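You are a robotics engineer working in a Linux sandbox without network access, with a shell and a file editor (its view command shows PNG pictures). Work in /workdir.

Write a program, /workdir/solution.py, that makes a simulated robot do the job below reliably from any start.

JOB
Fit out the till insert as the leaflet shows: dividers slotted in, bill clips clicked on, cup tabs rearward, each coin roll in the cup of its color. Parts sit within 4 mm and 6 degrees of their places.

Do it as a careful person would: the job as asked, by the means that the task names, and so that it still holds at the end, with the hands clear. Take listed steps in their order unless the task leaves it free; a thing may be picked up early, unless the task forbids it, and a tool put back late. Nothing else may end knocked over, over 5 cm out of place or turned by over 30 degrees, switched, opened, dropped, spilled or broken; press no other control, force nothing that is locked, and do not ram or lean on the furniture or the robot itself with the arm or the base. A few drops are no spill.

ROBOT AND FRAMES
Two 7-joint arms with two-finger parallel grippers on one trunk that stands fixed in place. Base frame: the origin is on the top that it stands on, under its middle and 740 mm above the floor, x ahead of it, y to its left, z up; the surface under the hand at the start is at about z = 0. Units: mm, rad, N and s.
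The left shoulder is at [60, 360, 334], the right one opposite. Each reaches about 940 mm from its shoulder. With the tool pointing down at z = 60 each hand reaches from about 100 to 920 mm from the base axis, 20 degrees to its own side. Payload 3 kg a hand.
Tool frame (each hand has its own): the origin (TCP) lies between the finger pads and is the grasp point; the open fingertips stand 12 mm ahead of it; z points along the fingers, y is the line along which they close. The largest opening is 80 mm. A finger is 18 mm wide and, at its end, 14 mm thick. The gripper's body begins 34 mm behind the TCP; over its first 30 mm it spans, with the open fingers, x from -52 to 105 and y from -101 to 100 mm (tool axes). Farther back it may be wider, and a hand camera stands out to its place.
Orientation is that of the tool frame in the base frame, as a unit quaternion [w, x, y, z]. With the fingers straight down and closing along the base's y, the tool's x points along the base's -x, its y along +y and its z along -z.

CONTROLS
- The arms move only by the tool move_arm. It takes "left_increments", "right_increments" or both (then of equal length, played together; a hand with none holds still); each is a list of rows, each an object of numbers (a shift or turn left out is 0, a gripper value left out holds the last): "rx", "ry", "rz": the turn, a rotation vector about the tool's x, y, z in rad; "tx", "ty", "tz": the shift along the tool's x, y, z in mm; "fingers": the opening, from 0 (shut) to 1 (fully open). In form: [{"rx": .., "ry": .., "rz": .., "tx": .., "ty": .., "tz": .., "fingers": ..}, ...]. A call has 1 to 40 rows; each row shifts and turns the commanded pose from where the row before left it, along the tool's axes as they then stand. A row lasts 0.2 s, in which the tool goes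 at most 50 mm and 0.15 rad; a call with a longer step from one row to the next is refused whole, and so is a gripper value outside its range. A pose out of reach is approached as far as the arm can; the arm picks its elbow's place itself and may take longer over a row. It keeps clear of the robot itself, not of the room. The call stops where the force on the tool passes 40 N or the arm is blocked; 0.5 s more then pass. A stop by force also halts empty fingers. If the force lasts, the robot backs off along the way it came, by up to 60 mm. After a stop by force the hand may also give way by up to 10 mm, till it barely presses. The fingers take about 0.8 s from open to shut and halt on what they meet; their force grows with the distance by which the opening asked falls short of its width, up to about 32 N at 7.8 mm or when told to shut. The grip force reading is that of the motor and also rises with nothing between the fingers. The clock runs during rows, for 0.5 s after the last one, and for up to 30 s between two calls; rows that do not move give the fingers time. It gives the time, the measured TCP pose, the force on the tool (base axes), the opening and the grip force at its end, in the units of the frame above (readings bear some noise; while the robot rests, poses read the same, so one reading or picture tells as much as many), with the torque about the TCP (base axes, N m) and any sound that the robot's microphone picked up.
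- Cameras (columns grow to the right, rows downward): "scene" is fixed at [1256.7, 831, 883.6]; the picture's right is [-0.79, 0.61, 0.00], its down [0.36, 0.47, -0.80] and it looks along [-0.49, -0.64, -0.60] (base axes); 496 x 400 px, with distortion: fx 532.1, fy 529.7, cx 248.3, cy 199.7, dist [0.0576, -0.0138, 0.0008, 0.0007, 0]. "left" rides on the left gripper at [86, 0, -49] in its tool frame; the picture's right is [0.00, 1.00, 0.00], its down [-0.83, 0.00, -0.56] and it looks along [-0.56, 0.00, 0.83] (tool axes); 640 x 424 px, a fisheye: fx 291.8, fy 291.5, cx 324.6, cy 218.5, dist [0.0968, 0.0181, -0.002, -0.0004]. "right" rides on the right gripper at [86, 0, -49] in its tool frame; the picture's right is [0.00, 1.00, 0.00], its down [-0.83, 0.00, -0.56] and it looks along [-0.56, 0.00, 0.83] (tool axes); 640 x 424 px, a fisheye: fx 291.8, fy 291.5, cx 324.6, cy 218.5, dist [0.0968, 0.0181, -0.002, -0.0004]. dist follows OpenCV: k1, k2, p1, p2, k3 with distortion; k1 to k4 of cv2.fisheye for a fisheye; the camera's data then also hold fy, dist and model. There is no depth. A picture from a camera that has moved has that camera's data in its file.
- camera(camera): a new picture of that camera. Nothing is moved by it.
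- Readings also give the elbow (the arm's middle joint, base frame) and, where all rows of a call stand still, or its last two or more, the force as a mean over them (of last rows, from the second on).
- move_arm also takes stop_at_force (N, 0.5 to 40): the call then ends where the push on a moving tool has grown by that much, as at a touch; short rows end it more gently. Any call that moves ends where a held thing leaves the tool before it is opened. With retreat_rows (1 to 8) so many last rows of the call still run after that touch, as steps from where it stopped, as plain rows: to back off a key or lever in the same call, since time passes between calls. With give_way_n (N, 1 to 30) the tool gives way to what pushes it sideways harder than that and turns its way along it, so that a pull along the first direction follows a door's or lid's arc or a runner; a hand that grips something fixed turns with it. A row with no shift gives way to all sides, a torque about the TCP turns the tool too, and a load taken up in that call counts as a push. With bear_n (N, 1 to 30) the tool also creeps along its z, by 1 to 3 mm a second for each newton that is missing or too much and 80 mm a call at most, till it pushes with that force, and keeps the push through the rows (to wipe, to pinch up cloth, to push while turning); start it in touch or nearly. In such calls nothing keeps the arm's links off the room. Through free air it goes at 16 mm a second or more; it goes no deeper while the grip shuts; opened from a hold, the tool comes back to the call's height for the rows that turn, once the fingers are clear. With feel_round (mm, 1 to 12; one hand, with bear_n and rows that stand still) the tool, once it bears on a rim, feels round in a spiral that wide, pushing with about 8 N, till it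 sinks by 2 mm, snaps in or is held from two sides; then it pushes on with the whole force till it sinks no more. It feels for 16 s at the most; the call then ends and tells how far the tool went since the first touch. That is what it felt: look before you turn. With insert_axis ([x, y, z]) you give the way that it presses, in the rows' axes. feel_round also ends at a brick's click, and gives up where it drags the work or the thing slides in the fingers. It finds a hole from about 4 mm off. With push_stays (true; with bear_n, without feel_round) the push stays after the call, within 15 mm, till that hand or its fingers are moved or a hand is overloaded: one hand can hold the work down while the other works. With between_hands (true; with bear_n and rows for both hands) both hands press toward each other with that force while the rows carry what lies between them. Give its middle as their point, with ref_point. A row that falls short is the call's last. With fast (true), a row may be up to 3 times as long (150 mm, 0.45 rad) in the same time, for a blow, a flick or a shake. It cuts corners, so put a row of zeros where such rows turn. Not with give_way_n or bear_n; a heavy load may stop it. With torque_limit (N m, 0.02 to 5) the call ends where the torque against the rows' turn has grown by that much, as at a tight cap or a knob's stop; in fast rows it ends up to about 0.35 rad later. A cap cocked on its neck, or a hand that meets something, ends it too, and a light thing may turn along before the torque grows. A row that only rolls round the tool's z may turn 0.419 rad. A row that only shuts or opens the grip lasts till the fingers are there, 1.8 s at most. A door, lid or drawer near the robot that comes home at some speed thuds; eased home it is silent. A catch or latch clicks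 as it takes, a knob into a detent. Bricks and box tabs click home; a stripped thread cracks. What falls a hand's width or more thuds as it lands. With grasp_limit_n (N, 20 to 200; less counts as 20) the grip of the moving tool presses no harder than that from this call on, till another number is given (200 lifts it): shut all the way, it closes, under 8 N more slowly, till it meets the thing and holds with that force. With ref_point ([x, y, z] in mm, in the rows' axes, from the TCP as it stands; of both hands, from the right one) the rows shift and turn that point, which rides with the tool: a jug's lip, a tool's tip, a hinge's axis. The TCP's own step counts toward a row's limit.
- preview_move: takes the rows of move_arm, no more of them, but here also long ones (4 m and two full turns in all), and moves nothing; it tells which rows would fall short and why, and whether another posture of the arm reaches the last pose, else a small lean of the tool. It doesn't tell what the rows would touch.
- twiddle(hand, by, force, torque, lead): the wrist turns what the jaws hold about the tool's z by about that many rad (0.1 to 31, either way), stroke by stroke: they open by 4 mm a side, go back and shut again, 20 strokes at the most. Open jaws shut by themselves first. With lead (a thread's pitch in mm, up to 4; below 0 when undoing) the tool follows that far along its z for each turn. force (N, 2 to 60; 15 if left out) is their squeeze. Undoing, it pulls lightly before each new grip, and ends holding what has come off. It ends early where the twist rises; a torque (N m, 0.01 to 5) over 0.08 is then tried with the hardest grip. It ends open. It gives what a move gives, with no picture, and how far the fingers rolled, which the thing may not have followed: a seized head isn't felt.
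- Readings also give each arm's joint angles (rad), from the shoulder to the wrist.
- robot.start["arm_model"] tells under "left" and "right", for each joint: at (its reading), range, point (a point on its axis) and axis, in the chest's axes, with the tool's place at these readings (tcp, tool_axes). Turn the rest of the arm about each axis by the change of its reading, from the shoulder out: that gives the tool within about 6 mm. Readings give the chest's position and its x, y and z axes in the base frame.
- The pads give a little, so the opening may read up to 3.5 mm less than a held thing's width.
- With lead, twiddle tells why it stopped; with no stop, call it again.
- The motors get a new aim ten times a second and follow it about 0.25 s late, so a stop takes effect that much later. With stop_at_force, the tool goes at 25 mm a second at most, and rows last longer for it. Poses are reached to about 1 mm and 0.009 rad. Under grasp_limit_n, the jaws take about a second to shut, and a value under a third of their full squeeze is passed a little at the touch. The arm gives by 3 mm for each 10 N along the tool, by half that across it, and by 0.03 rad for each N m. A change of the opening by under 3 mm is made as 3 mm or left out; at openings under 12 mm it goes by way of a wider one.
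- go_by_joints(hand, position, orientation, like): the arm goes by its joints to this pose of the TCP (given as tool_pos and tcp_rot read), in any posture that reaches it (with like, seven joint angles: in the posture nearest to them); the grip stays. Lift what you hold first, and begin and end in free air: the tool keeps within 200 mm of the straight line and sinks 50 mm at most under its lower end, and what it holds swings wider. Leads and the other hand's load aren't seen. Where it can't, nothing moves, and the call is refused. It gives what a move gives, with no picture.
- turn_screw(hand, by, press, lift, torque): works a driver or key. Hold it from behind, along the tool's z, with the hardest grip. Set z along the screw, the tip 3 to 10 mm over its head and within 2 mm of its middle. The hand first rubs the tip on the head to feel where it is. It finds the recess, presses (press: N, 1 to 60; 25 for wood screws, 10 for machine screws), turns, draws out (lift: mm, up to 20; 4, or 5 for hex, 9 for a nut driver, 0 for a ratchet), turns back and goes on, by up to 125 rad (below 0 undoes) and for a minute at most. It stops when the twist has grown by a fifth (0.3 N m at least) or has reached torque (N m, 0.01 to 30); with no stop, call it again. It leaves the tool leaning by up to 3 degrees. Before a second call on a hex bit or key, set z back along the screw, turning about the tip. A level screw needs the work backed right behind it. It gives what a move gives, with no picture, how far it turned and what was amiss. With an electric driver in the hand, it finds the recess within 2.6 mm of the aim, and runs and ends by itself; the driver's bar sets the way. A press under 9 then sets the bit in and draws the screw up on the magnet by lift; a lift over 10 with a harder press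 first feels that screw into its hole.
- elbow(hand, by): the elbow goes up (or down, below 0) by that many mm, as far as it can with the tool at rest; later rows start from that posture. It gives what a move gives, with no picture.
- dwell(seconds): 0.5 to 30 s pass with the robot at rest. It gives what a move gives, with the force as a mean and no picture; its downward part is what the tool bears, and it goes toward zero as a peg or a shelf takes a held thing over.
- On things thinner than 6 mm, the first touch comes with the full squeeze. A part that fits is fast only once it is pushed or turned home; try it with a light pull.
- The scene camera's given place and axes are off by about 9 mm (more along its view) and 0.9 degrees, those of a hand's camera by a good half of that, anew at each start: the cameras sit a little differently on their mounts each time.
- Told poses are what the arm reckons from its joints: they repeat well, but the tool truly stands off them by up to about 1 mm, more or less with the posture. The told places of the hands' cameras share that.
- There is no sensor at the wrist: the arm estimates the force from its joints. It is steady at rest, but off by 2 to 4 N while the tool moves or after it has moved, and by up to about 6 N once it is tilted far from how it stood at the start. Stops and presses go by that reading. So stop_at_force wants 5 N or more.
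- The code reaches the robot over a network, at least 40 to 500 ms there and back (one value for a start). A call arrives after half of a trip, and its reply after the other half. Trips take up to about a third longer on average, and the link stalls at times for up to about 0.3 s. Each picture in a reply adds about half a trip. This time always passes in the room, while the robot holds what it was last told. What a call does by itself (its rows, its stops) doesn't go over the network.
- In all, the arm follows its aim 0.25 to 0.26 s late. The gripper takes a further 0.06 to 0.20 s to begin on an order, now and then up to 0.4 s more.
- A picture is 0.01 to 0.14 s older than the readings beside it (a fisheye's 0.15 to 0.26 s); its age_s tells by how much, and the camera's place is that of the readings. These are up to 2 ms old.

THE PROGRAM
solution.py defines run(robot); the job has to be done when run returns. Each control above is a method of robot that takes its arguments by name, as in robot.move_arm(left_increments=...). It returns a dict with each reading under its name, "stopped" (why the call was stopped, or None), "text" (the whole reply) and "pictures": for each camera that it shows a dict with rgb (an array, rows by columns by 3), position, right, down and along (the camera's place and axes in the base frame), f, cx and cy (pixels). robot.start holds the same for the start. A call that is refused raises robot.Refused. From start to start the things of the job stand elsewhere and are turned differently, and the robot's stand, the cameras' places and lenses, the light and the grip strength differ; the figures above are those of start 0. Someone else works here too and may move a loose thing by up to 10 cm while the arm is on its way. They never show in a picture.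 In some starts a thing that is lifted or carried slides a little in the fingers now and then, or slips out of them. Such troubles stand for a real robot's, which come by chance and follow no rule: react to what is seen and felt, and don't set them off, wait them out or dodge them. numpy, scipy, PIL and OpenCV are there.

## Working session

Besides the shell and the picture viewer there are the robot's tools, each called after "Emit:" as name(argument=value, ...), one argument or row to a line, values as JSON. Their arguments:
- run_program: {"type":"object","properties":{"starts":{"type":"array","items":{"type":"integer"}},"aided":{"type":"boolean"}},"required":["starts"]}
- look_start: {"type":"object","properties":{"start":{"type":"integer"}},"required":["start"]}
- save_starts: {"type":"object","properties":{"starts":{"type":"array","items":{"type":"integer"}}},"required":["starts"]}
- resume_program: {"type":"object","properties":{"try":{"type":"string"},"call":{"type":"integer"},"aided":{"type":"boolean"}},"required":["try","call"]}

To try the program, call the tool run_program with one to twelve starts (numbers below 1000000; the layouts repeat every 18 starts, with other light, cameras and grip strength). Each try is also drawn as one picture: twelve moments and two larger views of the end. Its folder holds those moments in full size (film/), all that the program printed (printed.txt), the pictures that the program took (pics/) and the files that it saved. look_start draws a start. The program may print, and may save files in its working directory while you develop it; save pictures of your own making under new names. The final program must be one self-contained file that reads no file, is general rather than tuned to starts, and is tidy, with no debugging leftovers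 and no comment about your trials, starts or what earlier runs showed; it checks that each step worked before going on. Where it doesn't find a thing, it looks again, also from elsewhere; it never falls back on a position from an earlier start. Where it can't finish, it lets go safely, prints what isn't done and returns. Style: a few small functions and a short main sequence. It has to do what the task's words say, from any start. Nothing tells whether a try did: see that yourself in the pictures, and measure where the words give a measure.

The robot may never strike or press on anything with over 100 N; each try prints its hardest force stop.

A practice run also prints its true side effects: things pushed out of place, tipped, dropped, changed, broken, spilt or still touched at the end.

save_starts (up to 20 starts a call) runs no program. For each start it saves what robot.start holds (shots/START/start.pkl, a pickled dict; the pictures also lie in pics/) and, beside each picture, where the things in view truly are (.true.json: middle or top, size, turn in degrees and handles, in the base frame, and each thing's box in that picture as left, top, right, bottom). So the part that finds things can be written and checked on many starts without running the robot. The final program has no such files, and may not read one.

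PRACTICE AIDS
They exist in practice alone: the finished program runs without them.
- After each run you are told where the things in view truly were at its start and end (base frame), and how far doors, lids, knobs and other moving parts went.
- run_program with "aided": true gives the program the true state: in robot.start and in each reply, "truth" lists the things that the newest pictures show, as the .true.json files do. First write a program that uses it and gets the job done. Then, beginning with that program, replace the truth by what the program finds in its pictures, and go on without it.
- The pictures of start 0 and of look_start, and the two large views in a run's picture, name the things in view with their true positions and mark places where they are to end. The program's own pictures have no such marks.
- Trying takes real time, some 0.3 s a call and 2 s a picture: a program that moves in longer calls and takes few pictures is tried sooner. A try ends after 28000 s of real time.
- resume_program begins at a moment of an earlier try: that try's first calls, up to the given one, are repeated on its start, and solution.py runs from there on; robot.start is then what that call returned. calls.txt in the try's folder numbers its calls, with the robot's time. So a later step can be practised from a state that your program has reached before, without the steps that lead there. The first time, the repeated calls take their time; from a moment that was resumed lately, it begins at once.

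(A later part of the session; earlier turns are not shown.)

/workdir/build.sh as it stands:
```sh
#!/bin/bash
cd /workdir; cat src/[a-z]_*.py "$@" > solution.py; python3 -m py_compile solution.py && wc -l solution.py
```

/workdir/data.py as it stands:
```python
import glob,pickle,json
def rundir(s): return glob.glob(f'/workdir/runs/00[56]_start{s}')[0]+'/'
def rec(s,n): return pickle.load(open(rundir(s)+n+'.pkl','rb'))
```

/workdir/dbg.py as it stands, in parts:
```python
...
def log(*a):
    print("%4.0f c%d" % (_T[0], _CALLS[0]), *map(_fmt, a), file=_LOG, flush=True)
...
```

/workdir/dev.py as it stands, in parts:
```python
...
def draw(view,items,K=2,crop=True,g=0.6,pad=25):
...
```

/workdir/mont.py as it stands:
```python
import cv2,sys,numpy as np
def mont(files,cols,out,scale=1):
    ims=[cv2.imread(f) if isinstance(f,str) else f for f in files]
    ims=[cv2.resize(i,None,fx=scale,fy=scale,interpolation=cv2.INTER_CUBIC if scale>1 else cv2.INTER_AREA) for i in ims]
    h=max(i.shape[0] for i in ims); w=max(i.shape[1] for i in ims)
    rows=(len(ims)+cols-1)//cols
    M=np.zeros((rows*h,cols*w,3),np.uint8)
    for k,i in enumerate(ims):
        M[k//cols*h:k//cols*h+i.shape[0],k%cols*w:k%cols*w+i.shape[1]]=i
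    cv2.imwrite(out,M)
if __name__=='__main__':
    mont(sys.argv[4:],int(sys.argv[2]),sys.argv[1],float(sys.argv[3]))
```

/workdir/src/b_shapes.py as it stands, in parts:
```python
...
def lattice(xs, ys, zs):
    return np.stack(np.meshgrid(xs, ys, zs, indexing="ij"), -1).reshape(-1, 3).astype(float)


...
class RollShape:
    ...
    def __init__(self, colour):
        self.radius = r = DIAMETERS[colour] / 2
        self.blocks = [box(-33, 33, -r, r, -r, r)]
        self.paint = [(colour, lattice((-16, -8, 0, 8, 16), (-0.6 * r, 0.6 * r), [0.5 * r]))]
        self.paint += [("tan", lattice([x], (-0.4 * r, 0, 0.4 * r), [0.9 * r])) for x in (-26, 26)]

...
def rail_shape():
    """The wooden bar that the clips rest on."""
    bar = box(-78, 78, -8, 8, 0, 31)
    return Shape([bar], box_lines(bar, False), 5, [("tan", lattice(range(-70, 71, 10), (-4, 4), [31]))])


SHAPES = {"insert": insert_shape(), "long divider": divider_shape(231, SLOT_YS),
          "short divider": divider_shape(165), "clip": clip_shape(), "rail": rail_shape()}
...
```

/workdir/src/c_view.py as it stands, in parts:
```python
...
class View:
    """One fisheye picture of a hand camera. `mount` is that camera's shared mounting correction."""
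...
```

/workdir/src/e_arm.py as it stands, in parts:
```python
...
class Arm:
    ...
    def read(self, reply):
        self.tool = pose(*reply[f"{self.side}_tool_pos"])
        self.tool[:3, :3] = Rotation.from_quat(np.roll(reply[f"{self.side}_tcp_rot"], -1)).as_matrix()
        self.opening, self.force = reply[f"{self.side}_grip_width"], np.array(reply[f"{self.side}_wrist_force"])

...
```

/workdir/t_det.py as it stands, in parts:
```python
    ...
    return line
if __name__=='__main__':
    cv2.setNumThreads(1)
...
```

```bash
cd /workdir && grep "\.\. " runs/008_start20/log.txt | cut -c1-420 | head -5; grep -c -i "click" runs/008_start20/log.txt; grep -v "kept\|\.\. " runs/008_start20/log.txt | cut -c1-130 | tail -42 | grep -v "truth\|grasp"
```

```text
 316 c159       .. move_arm stopped in row 7 (left hand): the force on the tool changed by as much as was asked; the commanded pose now lies on the row's line, as far along as the tool got heard: snap / stopped in row 7 (left hand): the force on the tool changed by as much as was asked; the commanded pose now lies on the row's line, as far along as the tool got
 355 c183       .. move_arm stopped in row 7 (left hand): the force on the tool changed by as much as was asked; the commanded pose now lies on the row's line, as far along as the tool got heard: snap / stopped in row 7 (left hand): the force on the tool changed by as much as was asked; the commanded pose now lies on the row's line, as far along as the tool got
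 394 c207       .. move_arm stopped in row 7 (left hand): the force on the tool changed by as much as was asked; the commanded pose now lies on the row's line, as far along as the tool got heard: snap / stopped in row 7 (left hand): the force on the tool changed by as much as was asked; the commanded pose now lies on the row's line, as far along as the tool got
 438 c232       .. move_arm stopped in row 12 (right hand): the force on the tool changed by as much as was asked; the commanded pose now lies on the row's line, as far along as the tool got stopped in row 12 (right hand): the force on the tool changed by as much as was asked; the commanded pose now lies on the row's line, as far along as the tool got
 478 c256       .. move_arm stopped in row 12 (right hand): the force on the tool changed by as much as was asked; the commanded pose now lies on the row's line, as far along as the tool got stopped in row 12 (right hand): the force on the tool changed by as much as was asked; the commanded pose now lies on the row's line, as far along as the tool got
0
 591 c324 in hand blue roll 0.60 [-0.3 0.1 1.2 -0.0 2.5 0.1] w 21.60
 591 c324 insert 0.53 [1.3 0.6 0.0 0.0 -0.0 0.2]
 598 c328 down True [-0.5 -0.7 -0.4] 17.86
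 602 c332 placed blue roll 0.21 [0.2 -0.1 0.1 0.0 0.0 -0.0]
 613 c337 refit green roll 0.59 [-0.7 -0.1 0.0 0.0 -0.0 -0.2]
 617 c340 refit green roll 0.63 [-0.1 0.0 0.1 0.0 -0.0 -0.0]
 626 c345 closed green roll 18.10 [0.2 0.1 -0.0 0.3 -0.2 0.1] [0.8 2.4 2.0]
 634 c349 in hand green roll 0.37 [-0.4 0.2 0.1 -0.0 0.0 -0.0] w 18.10
 634 c349 insert 0.62 [-0.3 1.2 0.3 0.0 -0.0 -0.3]
 641 c353 down True [0.0 1.8 0.0] 21.57
 646 c357 placed green roll 0.22 [0.4 -1.6 0.0 0.0 -0.0 0.1]
 653 c361 refit orange roll 0.42 [0.1 0.7 0.0 0.0 -0.1 0.2]
 657 c364 refit orange roll 0.38 [-0.1 0.2 0.1 0.0 -0.0 0.2]
 666 c369 closed orange roll 24.50 [0.5 -0.6 -0.2 -0.1 0.4 -0.1] [1.0 1.1 1.0]
 673 c373 in hand orange roll 0.34 [-0.2 0.2 0.6 -0.0 -0.2 0.0] w 24.50
 673 c373 insert 0.58 [-0.1 -0.0 0.1 -0.0 -0.0 0.0]
 680 c377 down True [0.3 2.7 1.1] 17.81
 685 c381 placed orange roll 0.23 [-2.2 0.6 -0.1 -0.0 -0.2 -0.4]
 695 c386 refit grey roll 0.50 [0.2 -0.4 0.0 -0.0 0.0 0.0]
 699 c389 refit grey roll 0.50 [-0.0 0.2 -0.1 0.0 0.1 -0.2]
 708 c394 closed grey roll 27.00 [-0.0 0.1 -0.7 -0.2 0.1 0.2] [-1.0 -0.9 0.5]
 715 c398 in hand grey roll 0.45 [-0.1 0.0 -0.4 -0.0 -0.1 -0.0] w 27.00
 715 c398 insert 0.69 [0.1 -1.4 0.0 -0.0 -0.0 0.0]
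 722 c402 down True [-1.9 -1.2 -0.8] 16.92
 727 c406 placed grey roll 0.21 [0.9 0.9 0.2 -0.0 -0.1 -0.2]
```

```bash
cd /workdir && cat > kv.py <<'EOF'
from dev import *
def rdir(r,s=None):
    return sorted(glob.glob(f'/workdir/runs/{int(r):03d}_start{s if s else "*"}'))[0]+'/'
def load(r,s,n):
    k=pickle.load(open(glob.glob(rdir(r,s)+'k%03d_*.pkl'%n)[0],'rb'))
    V=[View(v['pic'],v['tool'],v['opening'],v['mount']) for v in k['views']]
    for a,b in zip(V,k['views']): a.truth=b['truth']
    return V,k['parts']
if __name__=='__main__':
    r,s=sys.argv[1:3]; ims=[]; K=float(os.environ.get('K',1))
    for a in sys.argv[3:]:
        n=int(a.rstrip('a')); V,P=load(r,s,n)
        for v in (V if a.endswith('a') else V[-1:]):
            im=draw(v,[(SHAPES[nm],at) for nm,at in P],K=K,crop=bool(os.environ.get('C')),g=.7).copy(); cv2.putText(im,str(n),(5,20),0,.7,(0,255,255),2); ims.append(im)
    mont(ims,int(os.environ.get('N',3)),'v/a.png')
EOF
ls runs/008_start20 | grep "^k" | tr '\n' ' ' | sed 's/.pkl//g'; python3 kv.py 8 20 5 7 10 15 17 20 25 27 35
```

```text
k001_survey k002_survey k003_refit k004_refit k005_hand k006_insert k007_placed k008_refit k009_refit k010_hand k011_insert k012_placed k013_refit k014_refit k015_hand k016_insert k017_placed k018_refit k019_refit k020_hand k021_insert k022_placed k023_refit k024_refit k025_hand k026_insert k027_placed k028_refit k029_refit k030_hand k031_insert k032_placed k033_refit k034_refit k035_hand k036_insert k037_placed k038_refit k039_refit k040_hand k041_insert k042_placed k043_refit k044_refit k045_hand k046_insert k047_placed k048_refit k049_refit k050_hand k051_insert k052_placed k053_refit k054_refit k055_hand k056_insert k057_placed k058_refit k059_refit k060_hand k061_insert k062_placed k063_refit k064_refit k065_hand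 k066_insert k067_placed k068_refit k069_refit k070_hand k071_insert k072_placed 
```

View /workdir/v/a.png

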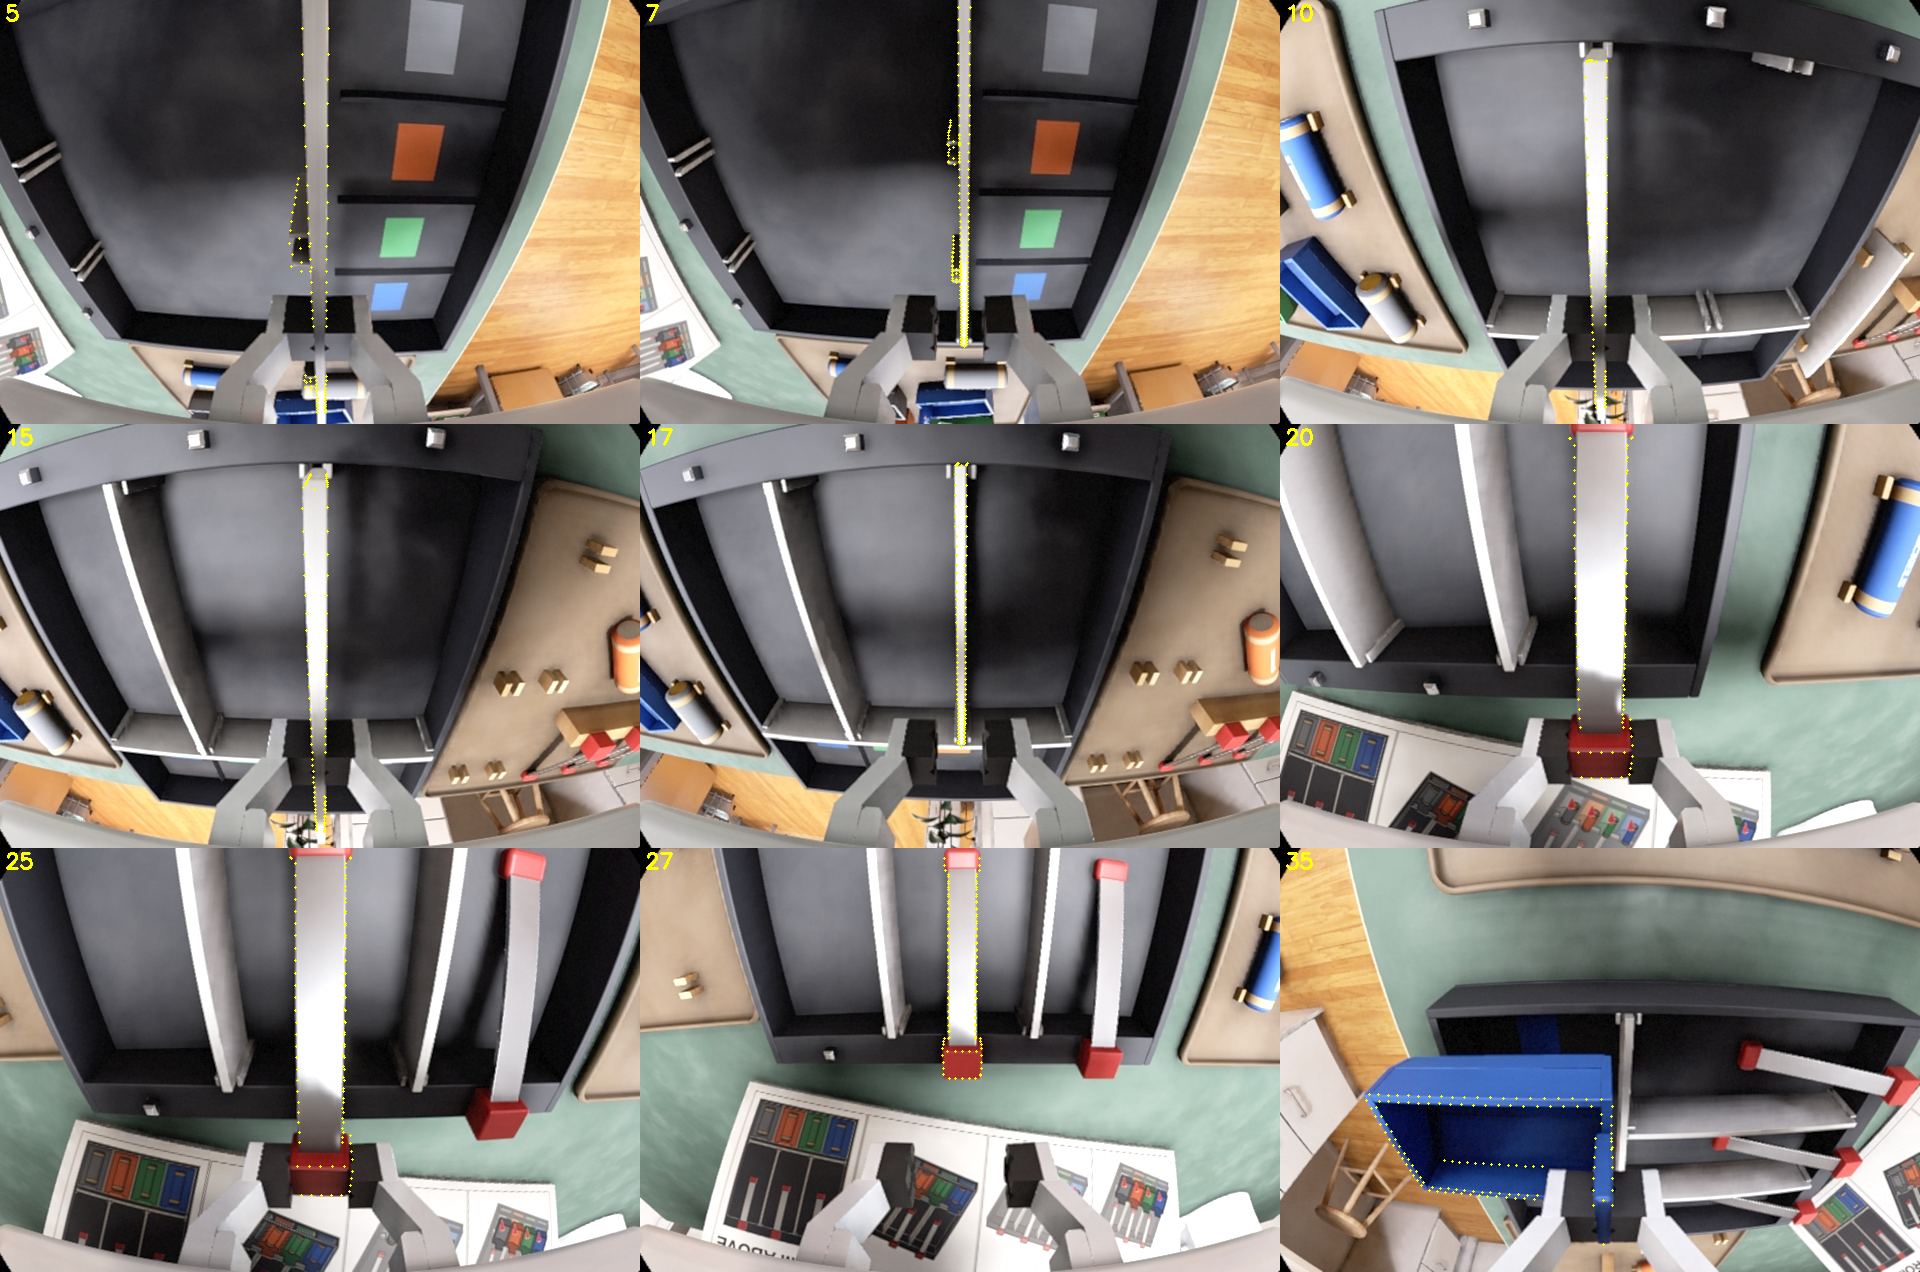

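```bash
cd /workdir && python3 kv.py 8 20 63 64 65 67 69 70 72 59 60
```

```text
(no output)
```

View /workdir/v/a.png

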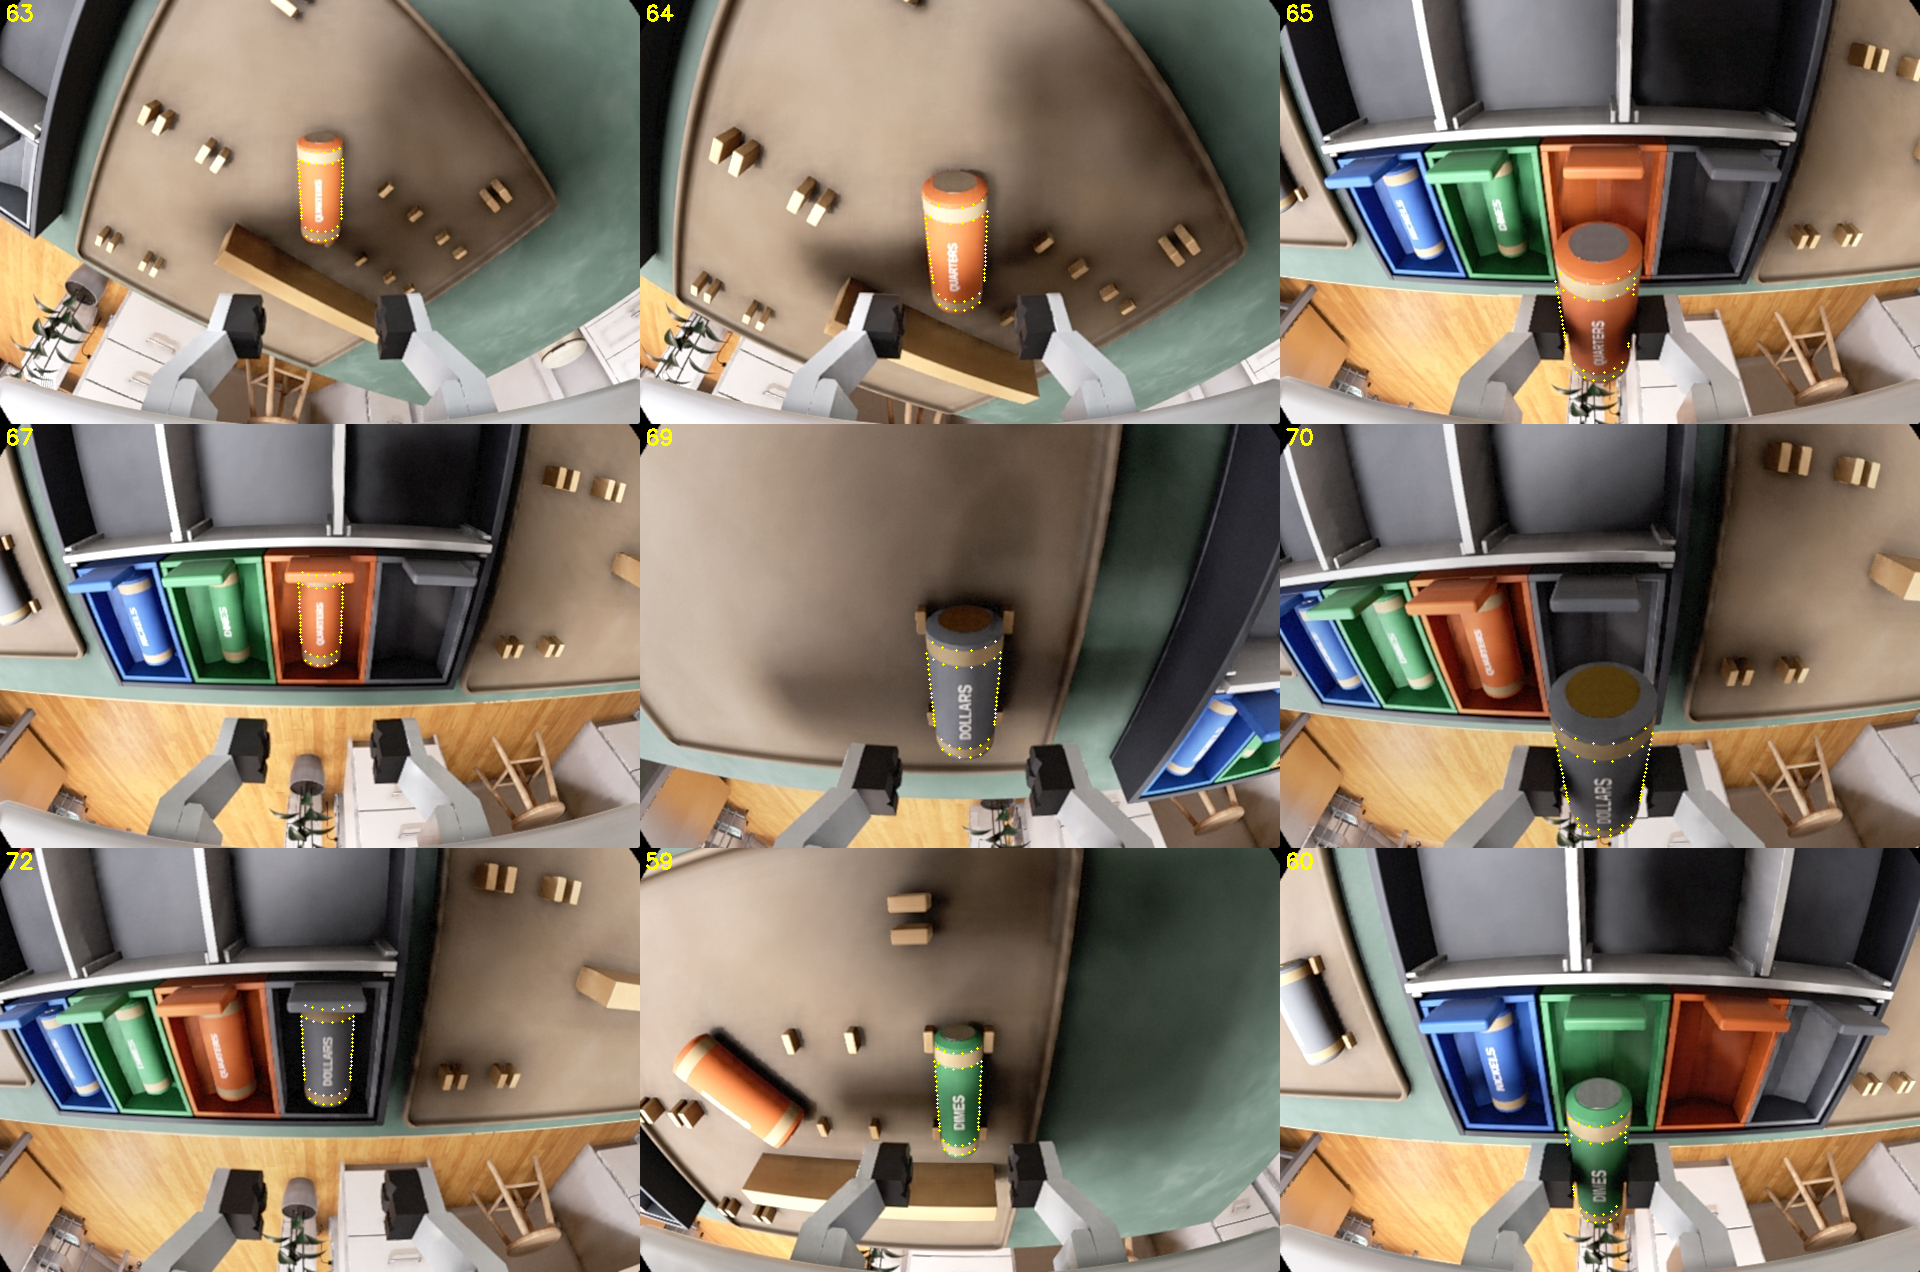

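```bash
cd /workdir && python3 - <<'EOF'
s=open('src/b_shapes.py').read()
s=s.replace('''self.paint += [("tan", lattice([x], (-0.4 * r, 0, 0.4 * r), [0.9 * r])) for x in (-26, 26)]''','''self.paint += [("tan", lattice((-26, 26), (-0.3 * r, 0, 0.3 * r), [r]))]''')
s=s.replace('''[("tan", lattice(range(-70, 71, 10), (-4, 4), [31]))]''','''[(colour, lattice(range(-70, 71, 10), (-5, 5), [31])) for colour in ("tan", "bright")]''')
open('src/b_shapes.py','w').write(s)
EOF
python3 t_det.py rail | cut -c1-120; ./build.sh dbg.py
```

```text
18 rail          2.2s  | 0.18 [407. 216.   7.] | 0.14 [562. 129.   6.]
19 rail          2.1s  | 0.79 [561. 386.   4.] | 0.47 [573. 238.  10.]
20 rail          2.4s  | 0.49 [602. 246.   8.] | 0.28 [615. 229.   6.]
21 rail          2.3s  | 0.72 [508. 287.   4.] | 0.15 [377. 211.   8.]
22 rail          2.5s  | 0.52 [567. 232.   8.] | 0.44 [568. 270.   4.]
23 rail          2.3s  | 0.61 [574. 380.   3.] | 0.36 [585. 272.   8.]
24 rail          2.1s  | 0.82 [502. 342.   3.] | 0.36 [349. 255.   1.]
25 rail          2.1s  | 0.76 [560. 290.   3.] | 0.44 [562. 140.   9.]
26 rail          2.4s  | 0.44 [590. 236.   9.] | 0.16 [588. 281.   8.]
27 rail          2.3s  | 0.71 [564. 397.   3.] | 0.46 [550. 248.   8.]
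28 rail          2.2s  | 0.56 [581. 295.   3.] | 0.22 [430. 209.   7.]
29 rail          2.3s  | 0.49 [579. 249.   8.] | 0.22 [423. 402.   7.]
30 rail          2.1s  | 0.56 [581. 273.   3.] | 0.44 [591. 165.   9.]
31 rail          2.3s  | 0.48 [571. 165.   9.] | 0.48 [408. 188.   1.]
32 rail          2.0s  | 0.42 [592. 289.   8.] | 0.40 [590. 249.   9.]
33 rail          2.1s  | 0.49 [581. 236.   9.] | 0.34 [586. 276.   3.]
34 rail          2.3s  | 0.51 [573. 229.   8.] | 0.27 [413. 379.   6.]
35 rail          2.2s  | 0.68 [590. 388.   4.] | 0.52 [595. 239.   8.]
986 solution.py
```

Emit:
run_program(
  starts=[19,35,24,31],
  aided=true,
)

```text
start 19: the program ran to its end; ended at 821 s after 495 calls; force stops 0; side effects: none; picture: runs/009_start19/film.png
truly, at the start (base frame, mm): till insert middle [538.0, 52.0, 22.0], turned 91.0 degrees; long divider middle [415.0, 340.0, 22.0], turned 91.0 degrees; short divider middle [574.0, 230.0, 22.0], turned -179.0 degrees; short divider middle [574.0, 270.0, 22.0], turned -179.0 degrees; nickel cup middle [582.0, -242.0, 31.0], turned 83.0 degrees; nickel roll middle [462.0, -145.0, 15.0], turned 87.0 degrees; dime cup middle [577.0, -329.0, 31.0], turned 86.0 degrees; dime roll middle [491.0, 441.0, 13.0], turned 91.0 degrees; quarter cup middle [447.0, -322.0, 31.0], turned 89.0 degrees; quarter roll middle [494.0, 365.0, 16.0], turned -10.0 degrees; dollar cup middle [461.0, -220.0, 31.0], turned -99.0 degrees; dollar roll middle [592.0, -153.0, 18.0], turned 87.0 degrees; bill clip middle [506.0, 305.0, 14.0], turned -150.0 degrees; bill clip middle [615.0, 357.0, 14.0], turned -89.0 degrees; bill clip middle [602.0, 483.0, 11.0], turned 161.0 degrees; divider tray middle [533.0,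 342.0, 17.0], turned 91.0 degrees
truly, at the end (base frame, mm): till insert middle [540.0, 56.0, 22.0], turned 91.0 degrees; long divider middle [582.0, 58.0, 22.0], turned 91.0 degrees; short divider middle [500.0, 94.0, 22.0], turned -179.0 degrees; short divider middle [501.0, 17.0, 22.0], turned -179.0 degrees; nickel cup middle [638.0, -29.0, 31.0], turned 92.0 degrees; nickel roll middle [637.0, -29.0, 19.0], turned 92.0 degrees; dime cup middle [636.0, 29.0, 31.0], turned 92.0 degrees; dime roll middle [637.0, 29.0, 18.0], turned 92.0 degrees; quarter cup middle [635.0, 88.0, 31.0], turned 91.0 degrees; quarter roll middle [634.0, 87.0, 20.0], turned 91.0 degrees; dollar cup middle [634.0, 145.0, 31.0], turned 91.0 degrees; dollar roll middle [634.0, 145.0, 22.0], turned 91.0 degrees; bill clip middle [514.0, 299.0, 14.0], turned -148.0 degrees; bill clip middle [621.0, 354.0, 14.0], turned -87.0 degrees; bill clip middle [605.0, 480.0, 11.0], turned 162.0 degrees; divider tray middle [539.0, 336.0, 17.0], turned 93.0 degrees
something is in the way of the clip
something is in the way of the clip
something is in the way of the clip
something is in the way of the clip
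something is in the way of the clip
something is in the way of the clip
the green roll is not where it was
the orange roll is not where it was

start 35: the program ran to its end; ended at 860 s after 489 calls; force stops 3, the hardest at 46 N; side effects: till dollar cup is still touched; picture: runs/009_start35/film.png
truly, at the start (base frame, mm): till insert middle [508.0, 43.0, 22.0], turned 90.0 degrees; long divider middle [443.0, 348.0, 22.0], turned 89.0 degrees; short divider middle [598.0, 232.0, 22.0], turned 179.0 degrees; short divider middle [598.0, 272.0, 22.0], turned 179.0 degrees; nickel cup middle [595.0, -237.0, 31.0], turned 86.0 degrees; nickel roll middle [470.0, -148.0, 15.0], turned 90.0 degrees; dime cup middle [595.0, -325.0, 31.0], turned 89.0 degrees; dime roll middle [522.0, 446.0, 13.0], turned 89.0 degrees; quarter cup middle [465.0, -325.0, 31.0], turned 92.0 degrees; quarter roll middle [521.0, 386.0, 16.0], turned 89.0 degrees; dollar cup middle [468.0, -223.0, 31.0], turned 14.0 degrees; dollar roll middle [600.0, -148.0, 18.0], turned 90.0 degrees; bill clip middle [573.0, 336.0, 14.0], turned -99.0 degrees; bill clip middle [636.0, 386.0, 27.0], turned 89.0 degrees; bill clip middle [658.0, 427.0, 14.0], turned 25.0 degrees; coin cup tray middle [530.0, -240.0, 6.0], turned 90.0 degrees
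truly, at the end (base frame, mm): till insert middle [510.0, 43.0, 22.0], turned 91.0 degrees; long divider middle [552.0, 44.0, 22.0], turned 91.0 degrees; short divider middle [470.0, 4.0, 22.0], turned -179.0 degrees; short divider middle [470.0, 81.0, 22.0], turned -179.0 degrees; nickel cup middle [606.0, -43.0, 31.0], turned 91.0 degrees; nickel roll middle [606.0, -44.0, 19.0], turned -89.0 degrees; dime cup middle [605.0, 14.0, 31.0], turned 91.0 degrees; dime roll middle [607.0, 12.0, 18.0], turned 91.0 degrees; quarter cup middle [603.0, 75.0, 31.0], turned 91.0 degrees; quarter roll middle [447.0, 452.0, 282.0], turned 50.0 degrees; dollar cup middle [446.0, 453.0, 294.0], turned 49.0 degrees; dollar roll middle [603.0, 74.0, 22.0], turned 91.0 degrees; bill clip middle [573.0, 337.0, 14.0], turned -99.0 degrees; bill clip middle [425.0, -36.0, 29.0], turned 91.0 degrees; bill clip middle [424.0, 41.0, 29.0], turned 91.0 degrees; divider tray middle [560.0, 346.0, 17.0], turned 89.0 degrees
something is in the way of the clip
something is in the way of the clip
the clip is not where it was
the right hand did not get where it should
no grey cup in sight
the right hand did not get where it should
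no grey roll in sight

start 24: the program ran to its end; ended at 801 s after 537 calls; force stops 0; side effects: none; picture: runs/009_start24/film.png
truly, at the start (base frame, mm): till insert middle [470.0, 14.0, 22.0], turned 93.0 degrees; long divider middle [359.0, 298.0, 22.0], turned 90.0 degrees; short divider middle [518.0, 187.0, 22.0], turned -180.0 degrees; short divider middle [518.0, 227.0, 22.0], turned -180.0 degrees; nickel cup middle [578.0, -282.0, 31.0], turned -68.0 degrees; nickel roll middle [447.0, -199.0, 15.0], turned 88.0 degrees; dime cup middle [567.0, -380.0, 31.0], turned 87.0 degrees; dime roll middle [436.0, 399.0, 13.0], turned 90.0 degrees; quarter cup middle [437.0, -376.0, 31.0], turned 90.0 degrees; quarter roll middle [437.0, 339.0, 16.0], turned 90.0 degrees; dollar cup middle [448.0, -274.0, 31.0], turned -14.0 degrees; dollar roll middle [564.0, -199.0, 18.0], turned -83.0 degrees; bill clip middle [447.0, 284.0, 14.0], turned -156.0 degrees; bill clip middle [560.0, 292.0, 14.0], turned 104.0 degrees; bill clip middle [630.0, 410.0, 18.0], turned -171.0 degrees; divider tray middle [477.0, 299.0, 17.0], turned 90.0 degrees
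truly, at the end (base frame, mm): till insert middle [469.0, 15.0, 22.0], turned 93.0 degrees; long divider middle [511.0, 17.0, 22.0], turned 93.0 degrees; short divider middle [426.0, -27.0, 38.0], turned 4.0 degrees; short divider middle [426.0, 51.0, 22.0], turned -177.0 degrees; nickel cup middle [569.0, -66.0, 31.0], turned 93.0 degrees; nickel roll middle [569.0, -67.0, 19.0], turned 93.0 degrees; dime cup middle [565.0, -8.0, 31.0], turned 93.0 degrees; dime roll middle [568.0, -9.0, 18.0], turned 94.0 degrees; quarter cup middle [563.0, 48.0, 31.0], turned 93.0 degrees; quarter roll middle [564.0, 46.0, 21.0], turned 95.0 degrees; dollar cup middle [553.0, 111.0, 40.0], turned 97.0 degrees; dollar roll middle [561.0, 61.0, 42.0], turned -85.0 degrees; bill clip middle [373.0, 87.0, 32.0], turned 93.0 degrees; bill clip middle [383.0, 10.0, 29.0], turned 94.0 degrees; bill clip middle [388.0, -68.0, 29.0], turned 93.0 degrees; divider tray middle [477.0, 299.0, 17.0], turned 90.0 degrees
the clip is not where it was
no clip in sight
the right hand did not get where it should
no grey cup in sight
the right hand did not get where it should
no grey roll in sight

start 31: the program ran to its end; ended at 676 s after 457 calls; force stops 0; side effects: none; picture: runs/009_start31/film.png
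truly, at the start (base frame, mm): till insert middle [524.0, -50.0, 22.0], turned 90.0 degrees; long divider middle [411.0, 228.0, 22.0], turned 91.0 degrees; short divider middle [571.0, 120.0, 22.0], turned -179.0 degrees; short divider middle [570.0, 160.0, 22.0], turned -179.0 degrees; nickel cup middle [610.0, -333.0, 31.0], turned -17.0 degrees; nickel roll middle [521.0, -216.0, 15.0], turned -88.0 degrees; dime cup middle [595.0, -425.0, 31.0], turned 89.0 degrees; dime roll middle [486.0, 330.0, 13.0], turned 91.0 degrees; quarter cup middle [465.0, -425.0, 31.0], turned 92.0 degrees; quarter roll middle [487.0, 270.0, 16.0], turned 91.0 degrees; dollar cup middle [465.0, -337.0, 31.0], turned 95.0 degrees; dollar roll middle [699.0, -249.0, 14.0], turned 178.0 degrees; bill clip middle [649.0, 207.0, 14.0], turned -102.0 degrees; bill clip middle [603.0, 276.0, 27.0], turned 91.0 degrees; bill clip middle [601.0, 334.0, 27.0], turned 91.0 degrees; coin cup tray middle [530.0, -340.0, 6.0], turned 90.0 degrees
truly, at the end (base frame, mm): till insert middle [527.0, -48.0, 22.0], turned 90.0 degrees; long divider middle [572.0, -48.0, 22.0], turned 88.0 degrees; short divider middle [486.0, -10.0, 22.0], turned -180.0 degrees; short divider middle [488.0, -86.0, 22.0], turned 0.0 degrees; nickel cup middle [622.0, -136.0, 31.0], turned 90.0 degrees; nickel roll middle [622.0, -136.0, 19.0], turned -90.0 degrees; dime cup middle [621.0, -77.0, 31.0], turned 90.0 degrees; dime roll middle [621.0, -77.0, 18.0], turned 90.0 degrees; quarter cup middle [622.0, -20.0, 31.0], turned 89.0 degrees; quarter roll middle [622.0, -19.0, 20.0], turned 89.0 degrees; dollar cup middle [621.0, 40.0, 47.0], turned 89.0 degrees; dollar roll middle [632.0, 40.0, 46.0], turned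 90.0 degrees; bill clip middle [440.0, 29.0, 29.0], turned 90.0 degrees; bill clip middle [441.0, -125.0, 29.0], turned 91.0 degrees; bill clip middle [440.0, -48.0, 29.0], turned 90.0 degrees; coin cup tray middle [530.0, -340.0, 6.0], turned 90.0 degrees
no clip in sight
the blue cup is not where it was
```

```bash
cd /workdir && cat > lg.sh <<'EOF'
#!/bin/bash
# lg.sh run start from_time to_time
f=$(ls -d /workdir/runs/$(printf %03d $1)_start$2)/log.txt
awk -v a=$3 -v b=$4 '$1>=a && $1<=b' $f | sed -E 's/stopped in row ([0-9]+) \((left|right) hand\): the force on the tool changed by as much as was asked; the commanded pose now lies on the row.s line, as far along as the tool got/TOUCH r\1/g; s/ time: .*//; s/ +/ /g' | awk '/ kept /{printf " #%s", $4; next} {printf "\n%s", substr($0,1,'${W:-170}')}'; echo
EOF
chmod +x lg.sh; ./lg.sh 9 19 265 345;  ./lg.sh 9 35 265 420
```

```text
 269 c153 truth dime roll [492.0, 439.0, 14.0] 91.00 5
 269 c153 truth quarter roll [495.0, 364.0, 17.0] -9.00 2
 269 c153 truth bill clip [508.0, 303.0, 14.0] -149.00 90
 269 c153 truth bill clip [617.0, 356.0, 14.0] -88.00 90
 269 c153 truth divider tray [534.0, 340.0, 17.0] 91.00 0
 276 c159 survey clip (0.67 <602.1 405.8 14.4 | -88.7 3.3 94.8>) (0.65 <586.9 435.8 17.0 | 71.9 -13.9 -2.0>) (0.63 <542.0 342.2 13.8 | -149.7 0.7 90.1>) (0.31 <585.8 434. #20
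 276 c159 grasp clip 2.95 <542.0 342.2 13.8 | -149.7 0.7 90.1> <69.1 9.0 -22.0 | 0.0 20.1 90.0> (16 3 False)
 292 c163 refit clip 0.70 [-0.2 0.5 0.1 -0.0 -0.1 -0.2] #21
 295 c166 refit clip 0.69 [-0.4 -0.0 0.3 0.3 -0.3 0.1] #22
 301 c170 .. move_arm TOUCH r7 TOUCH r7
 301 c170 touched early [0.3 -0.7 -8.1 -0.1 0.1 0.1] [0.0 -3.3 -0.3]
 301 c170 TROUBLE something is in the way of the clip
 315 c181 survey clip (0.66 <587.4 435.6 16.4 | 72.1 -14.4 -2.1>) (0.66 <602.8 405.0 14.8 | -88.8 2.5 94.8>) (0.63 <543.0 341.3 14.3 | -149.4 0.4 89.9>) (0.29 <577.1 429. #23
 315 c181 grasp clip 2.95 <543.0 341.3 14.3 | -149.4 0.4 89.9> <69.1 9.0 -22.0 | 0.0 20.1 90.0> (16 3 False)
 332 c185 refit clip 0.68 [-0.2 0.6 0.1 -0.0 -0.1 -0.2] #24
 334 c188 refit clip 0.71 [-0.4 -0.3 0.4 0.3 -0.7 0.1] #25
 340 c192 .. move_arm TOUCH r7 TOUCH r7
 340 c192 touched early [0.6 0.2 -7.6 -0.2 -0.3 0.0] [-2.1 -0.4 1.3]
 340 c192 TROUBLE something is in the way of the clip

 266 c139 truth short divider [471.0, 84.0, 22.0] -179.00 0
 266 c139 placed short divider 0.84 [-0.3 0.1 0.1 0.1 -0.2 0.2] #17
 266 c139 grasp clip 3.95 <590.0 388.4 43.2 | -1.3 0.3 0.4> <0.0 0.0 6.5 | -0.0 0.0 180.0> (34 20 True)
 276 c143 refit clip 0.74 [0.5 0.4 0.0 -0.1 -0.0 -0.4] #18
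 279 c146 refit clip 0.75 [0.1 0.1 0.2 0.0 0.1 -0.0] #19
 287 c151 closed clip 19.40 [-0.5 0.2 0.2 0.0 0.1 0.0] [-0.5 1.8 1.0]
 296 c155 truth bill clip [423.0, -31.0, 53.0] 90.00 0
 296 c155 in hand clip 0.79 [-0.8 -0.4 0.7 -0.0 -0.8 0.2] w 19.40 #20
 296 c155 insert 0.76 [0.2 -1.5 0.1 0.0 0.0 -0.0] #21
 302 c159 .. move_arm TOUCH r7 heard: snap / TOUCH r7
 302 c159 press False [-1.5 3.3 3.3] 0.38
 306 c163 truth bill clip [424.0, -33.0, 29.0] 90.00 0
 306 c163 placed clip 0.28 [-0.4 0.9 -0.2 -0.1 0.2 -0.4] #22
 306 c163 grasp clip -5.84 <567.5 386.5 14.9 | -100.0 1.8 92.0> <79.0 9.0 -29.9 | 0.0 20.1 90.0> (16 3 False)
 319 c168 refit clip 0.58 [-0.3 0.8 -0.0 -0.2 0.3 0.1] #23
 322 c171 refit clip 0.58 [-0.2 0.1 -0.1 -0.2 0.4 0.1] #24
 328 c175 .. move_arm TOUCH r3 TOUCH r3
 328 c175 touched early [0.5 -1.0 -23.9 -0.2 0.1 0.3] [0.4 1.4 1.2]
 328 c175 TROUBLE something is in the way of the clip
 345 c186 survey clip (0.66 <567.5 387.3 14.4 | -99.9 1.6 91.4>) (0.57 <621.5 395.3 14.6 | 23.8 0.4 91.1>) (0.28 <575.9 392.2 0.7 | -82.8 18.7 178.9>) (0.20 <690.0 457.2  #25
 345 c186 grasp clip 3.01 <621.5 395.3 14.6 | 23.8 0.4 91.1> <69.1 9.0 -22.0 | 0.0 20.1 90.0> (16 3 False)
 359 c190 refit clip 0.70 [0.1 0.6 -0.0 -0.2 -0.1 -0.3] #26
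 362 c193 refit clip 0.71 [-0.0 -0.2 -0.1 -0.5 -0.2 -0.1] #27
 370 c198 closed clip 1.80 [-0.0 0.1 -0.6 0.2 -0.0 0.0] [-0.8 0.9 -0.9]
 378 c202 truth bill clip [561.0, 55.0, 153.0] 90.00 45
 378 c202 in hand clip 0.60 [-2.4 0.1 -0.8 0.0 1.0 -0.2] w 1.80 #28
 390 c209 refit clip 0.69 [-0.3 1.3 0.3 -0.4 0.8 -0.4] #29
 394 c212 refit clip 0.68 [-0.3 0.5 -0.2 -0.2 -0.2 -0.4] #30
 401 c217 closed clip 19.10 [-0.5 0.0 0.3 0.3 0.3 0.1] [-0.7 -4.7 2.6]
 414 c223 truth bill clip [426.0, 45.0, 55.0] 90.00 0
 414 c223 in hand clip 0.78 [0.4 0.2 -1.2 -0.0 -1.1 -0.0] w 19.10 #31
 414 c223 insert 0.69 [-1.9 1.4 0.5 0.0 0.0 0.4] #32
```

```bash
cd /workdir && cat > kv2.py <<'EOF'
from kv import *
ims=[]; K=float(os.environ.get('K',1))
for a in sys.argv[1:]:
    f=a.split(':'); r,s,n=f[:3]; V,P=load(r,s,int(n)); v=V[int(f[3]) if len(f)>3 else -1]
    im=draw(v,[(SHAPES[nm],at) for nm,at in P] if not os.environ.get('RAW') else [],K=K,crop=bool(os.environ.get('C')),g=.7).copy(); cv2.putText(im,a,(5,20),0,.7,(0,255,255),2); ims.append(im)
mont(ims,int(os.environ.get('N',3)),'v/a.png')
EOF
python3 kv2.py 9:19:21 9:19:22 9:35:23 9:35:24 9:35:28 9:35:30
```

```text
(no output)
```

View /workdir/v/a.png

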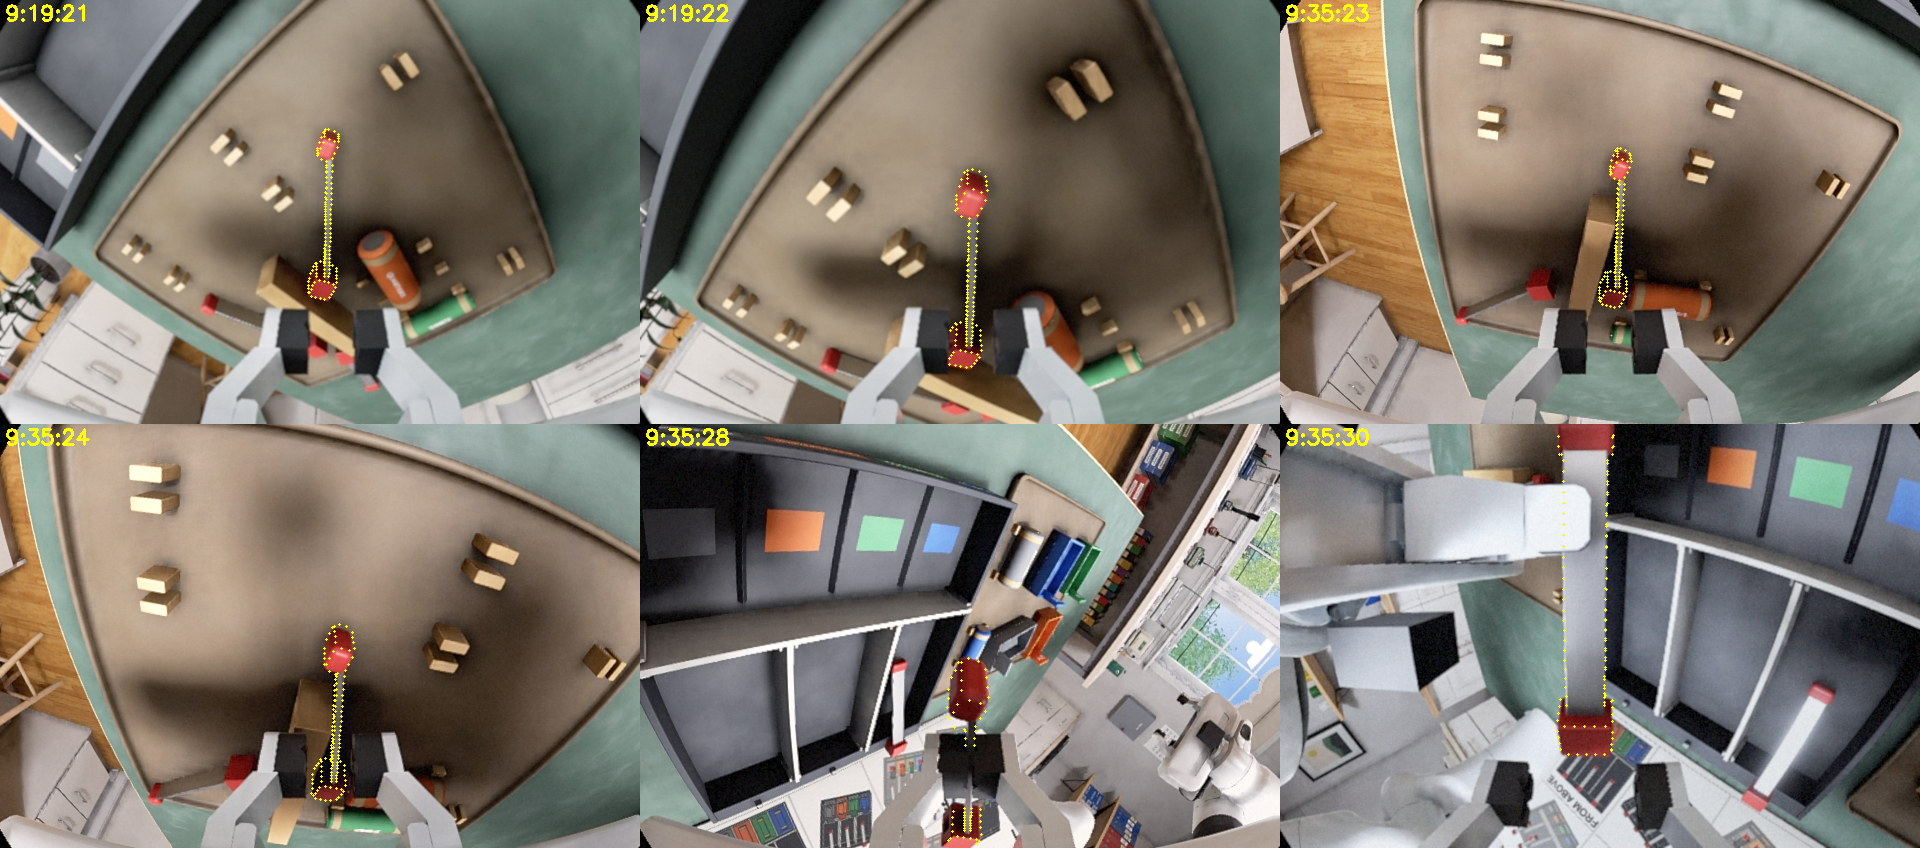

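```bash
cd /workdir && W=330 ./lg.sh 9 35 590 640 | grep -v "truth"; ./lg.sh 9 24 160 300 | grep -v "refit\|grasp"
```

```text
 593 c322 refit orange cup 0.80 [0.3 0.9 0.2 0.1 -0.8 -0.4] #49
 596 c325 refit orange cup 0.75 [-0.3 -0.1 0.3 -0.1 0.2 0.2] #50
 604 c330 closed orange cup 4.20 [-0.2 0.3 -0.5 0.1 -0.2 0.3] [-0.3 0.9 2.8]
 612 c334 in hand orange cup 0.69 [-0.0 0.4 -0.6 0.1 0.3 0.1] w 4.20 #51
 612 c334 insert 0.57 [0.6 0.4 0.2 0.0 0.0 -0.0] #52
 620 c338 .. move_arm TOUCH r11 TOUCH r11
 620 c338 down False [-1.0 -0.3 1.8] 0.22
 624 c342 placed orange cup 0.45 [-0.2 0.4 0.0 -0.1 -0.1 0.6] #53
 624 c342 grasp grey cup 6.45 <467.4 -223.3 4.6 | -76.0 -0.0 0.2> <-39.5 0.0 50.0 | -90.0 0.0 180.0> (22 5 True)
 631 c346 refit grey cup 0.71 [0.7 0.4 -0.2 -0.0 0.3 0.3] #54
 634 c349 refit grey cup 0.70 [-0.1 0.2 -0.1 -0.1 0.1 -0.1] #55

 175 c97 closed short divider 3.50 [-0.4 0.5 -0.1 -0.1 -0.2 -0.1] [0.7 2.6 -1.0]
 184 c101 truth short divider [429.0, -27.0, 78.0] 3.00 1
 184 c101 in hand short divider 0.67 [0.0 0.3 -0.7 0.0 1.1 0.2] w 3.50 #10
 184 c101 insert 0.77 [-0.4 -0.3 0.4 0.0 0.0 0.0] #11
 189 c105 dip True [0.4 -1.1 -1.1] 30.82
 190 c106 slide True [-0.1 0.5 -1.5] [0.1 -0.4 -0.1 0.1 -0.3 -0.4]
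 191 c107 level True [2.5 0.9 2.7] 27.09
 193 c108 .. move_arm TOUCH r5 TOUCH r5
 193 c108 down False [2.0 -0.1 0.1] 15.39
 197 c112 truth short divider [426.0, -26.0, 38.0] 3.00 12
 197 c112 placed short divider 0.18 [0.4 0.2 0.0 -0.0 -0.0 -0.1] #12
 214 c124 closed short divider 3.50 [-0.3 -0.1 0.4 -0.0 -0.4 -0.0] [0.5 0.8 -0.1]
 221 c128 truth short divider [425.0, 51.0, 72.0] -177.00 0
 221 c128 in hand short divider 0.75 [-0.0 0.4 0.4 -0.4 -2.4 0.3] w 3.20 #15
 221 c128 insert 0.65 [-0.5 0.7 -0.0 0.0 0.0 -0.1] #16
 226 c132 dip True [1.2 1.0 -1.8] 31.05
 227 c133 slide True [-0.6 -0.4 -1.9] [-0.1 0.5 0.0 -0.4 0.3 0.2]
 228 c134 level True [3.8 1.3 0.2] 24.28
 230 c135 .. move_arm TOUCH r8 TOUCH r8
 230 c135 down False [0.3 0.7 1.2] 4.08
 234 c139 truth short divider [427.0, 51.0, 22.0] -177.00 0
 234 c139 placed short divider 0.80 [-0.1 -0.1 0.2 -0.2 0.1 0.3] #17
 248 c151 closed clip 2.00 [-0.1 -0.3 -0.3 0.4 -0.0 -0.0] [1.1 0.7 -1.0]
 256 c155 truth bill clip [563.0, 17.0, 144.0] 117.00 51
 256 c155 in hand clip 0.22 [-2.9 0.3 -0.9 -0.1 0.5 0.1] w 2.00 #20
 267 c162 TROUBLE the clip is not where it was
 277 c167 truth bill clip [561.0, 13.0, 48.0] 3.00 90
 283 c173 survey clip (0.61 <511.0 -4.0 51.4 | 1.3 3.0 85.7>) (0.60 <677.0 401.6 10.1 | -171.5 -6.3 -94.6>) (0.35 <505.2 7.6 62.5 | 37.3 2.4 -86.8>) (0.08 <668.1 401.7 24 #22
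```

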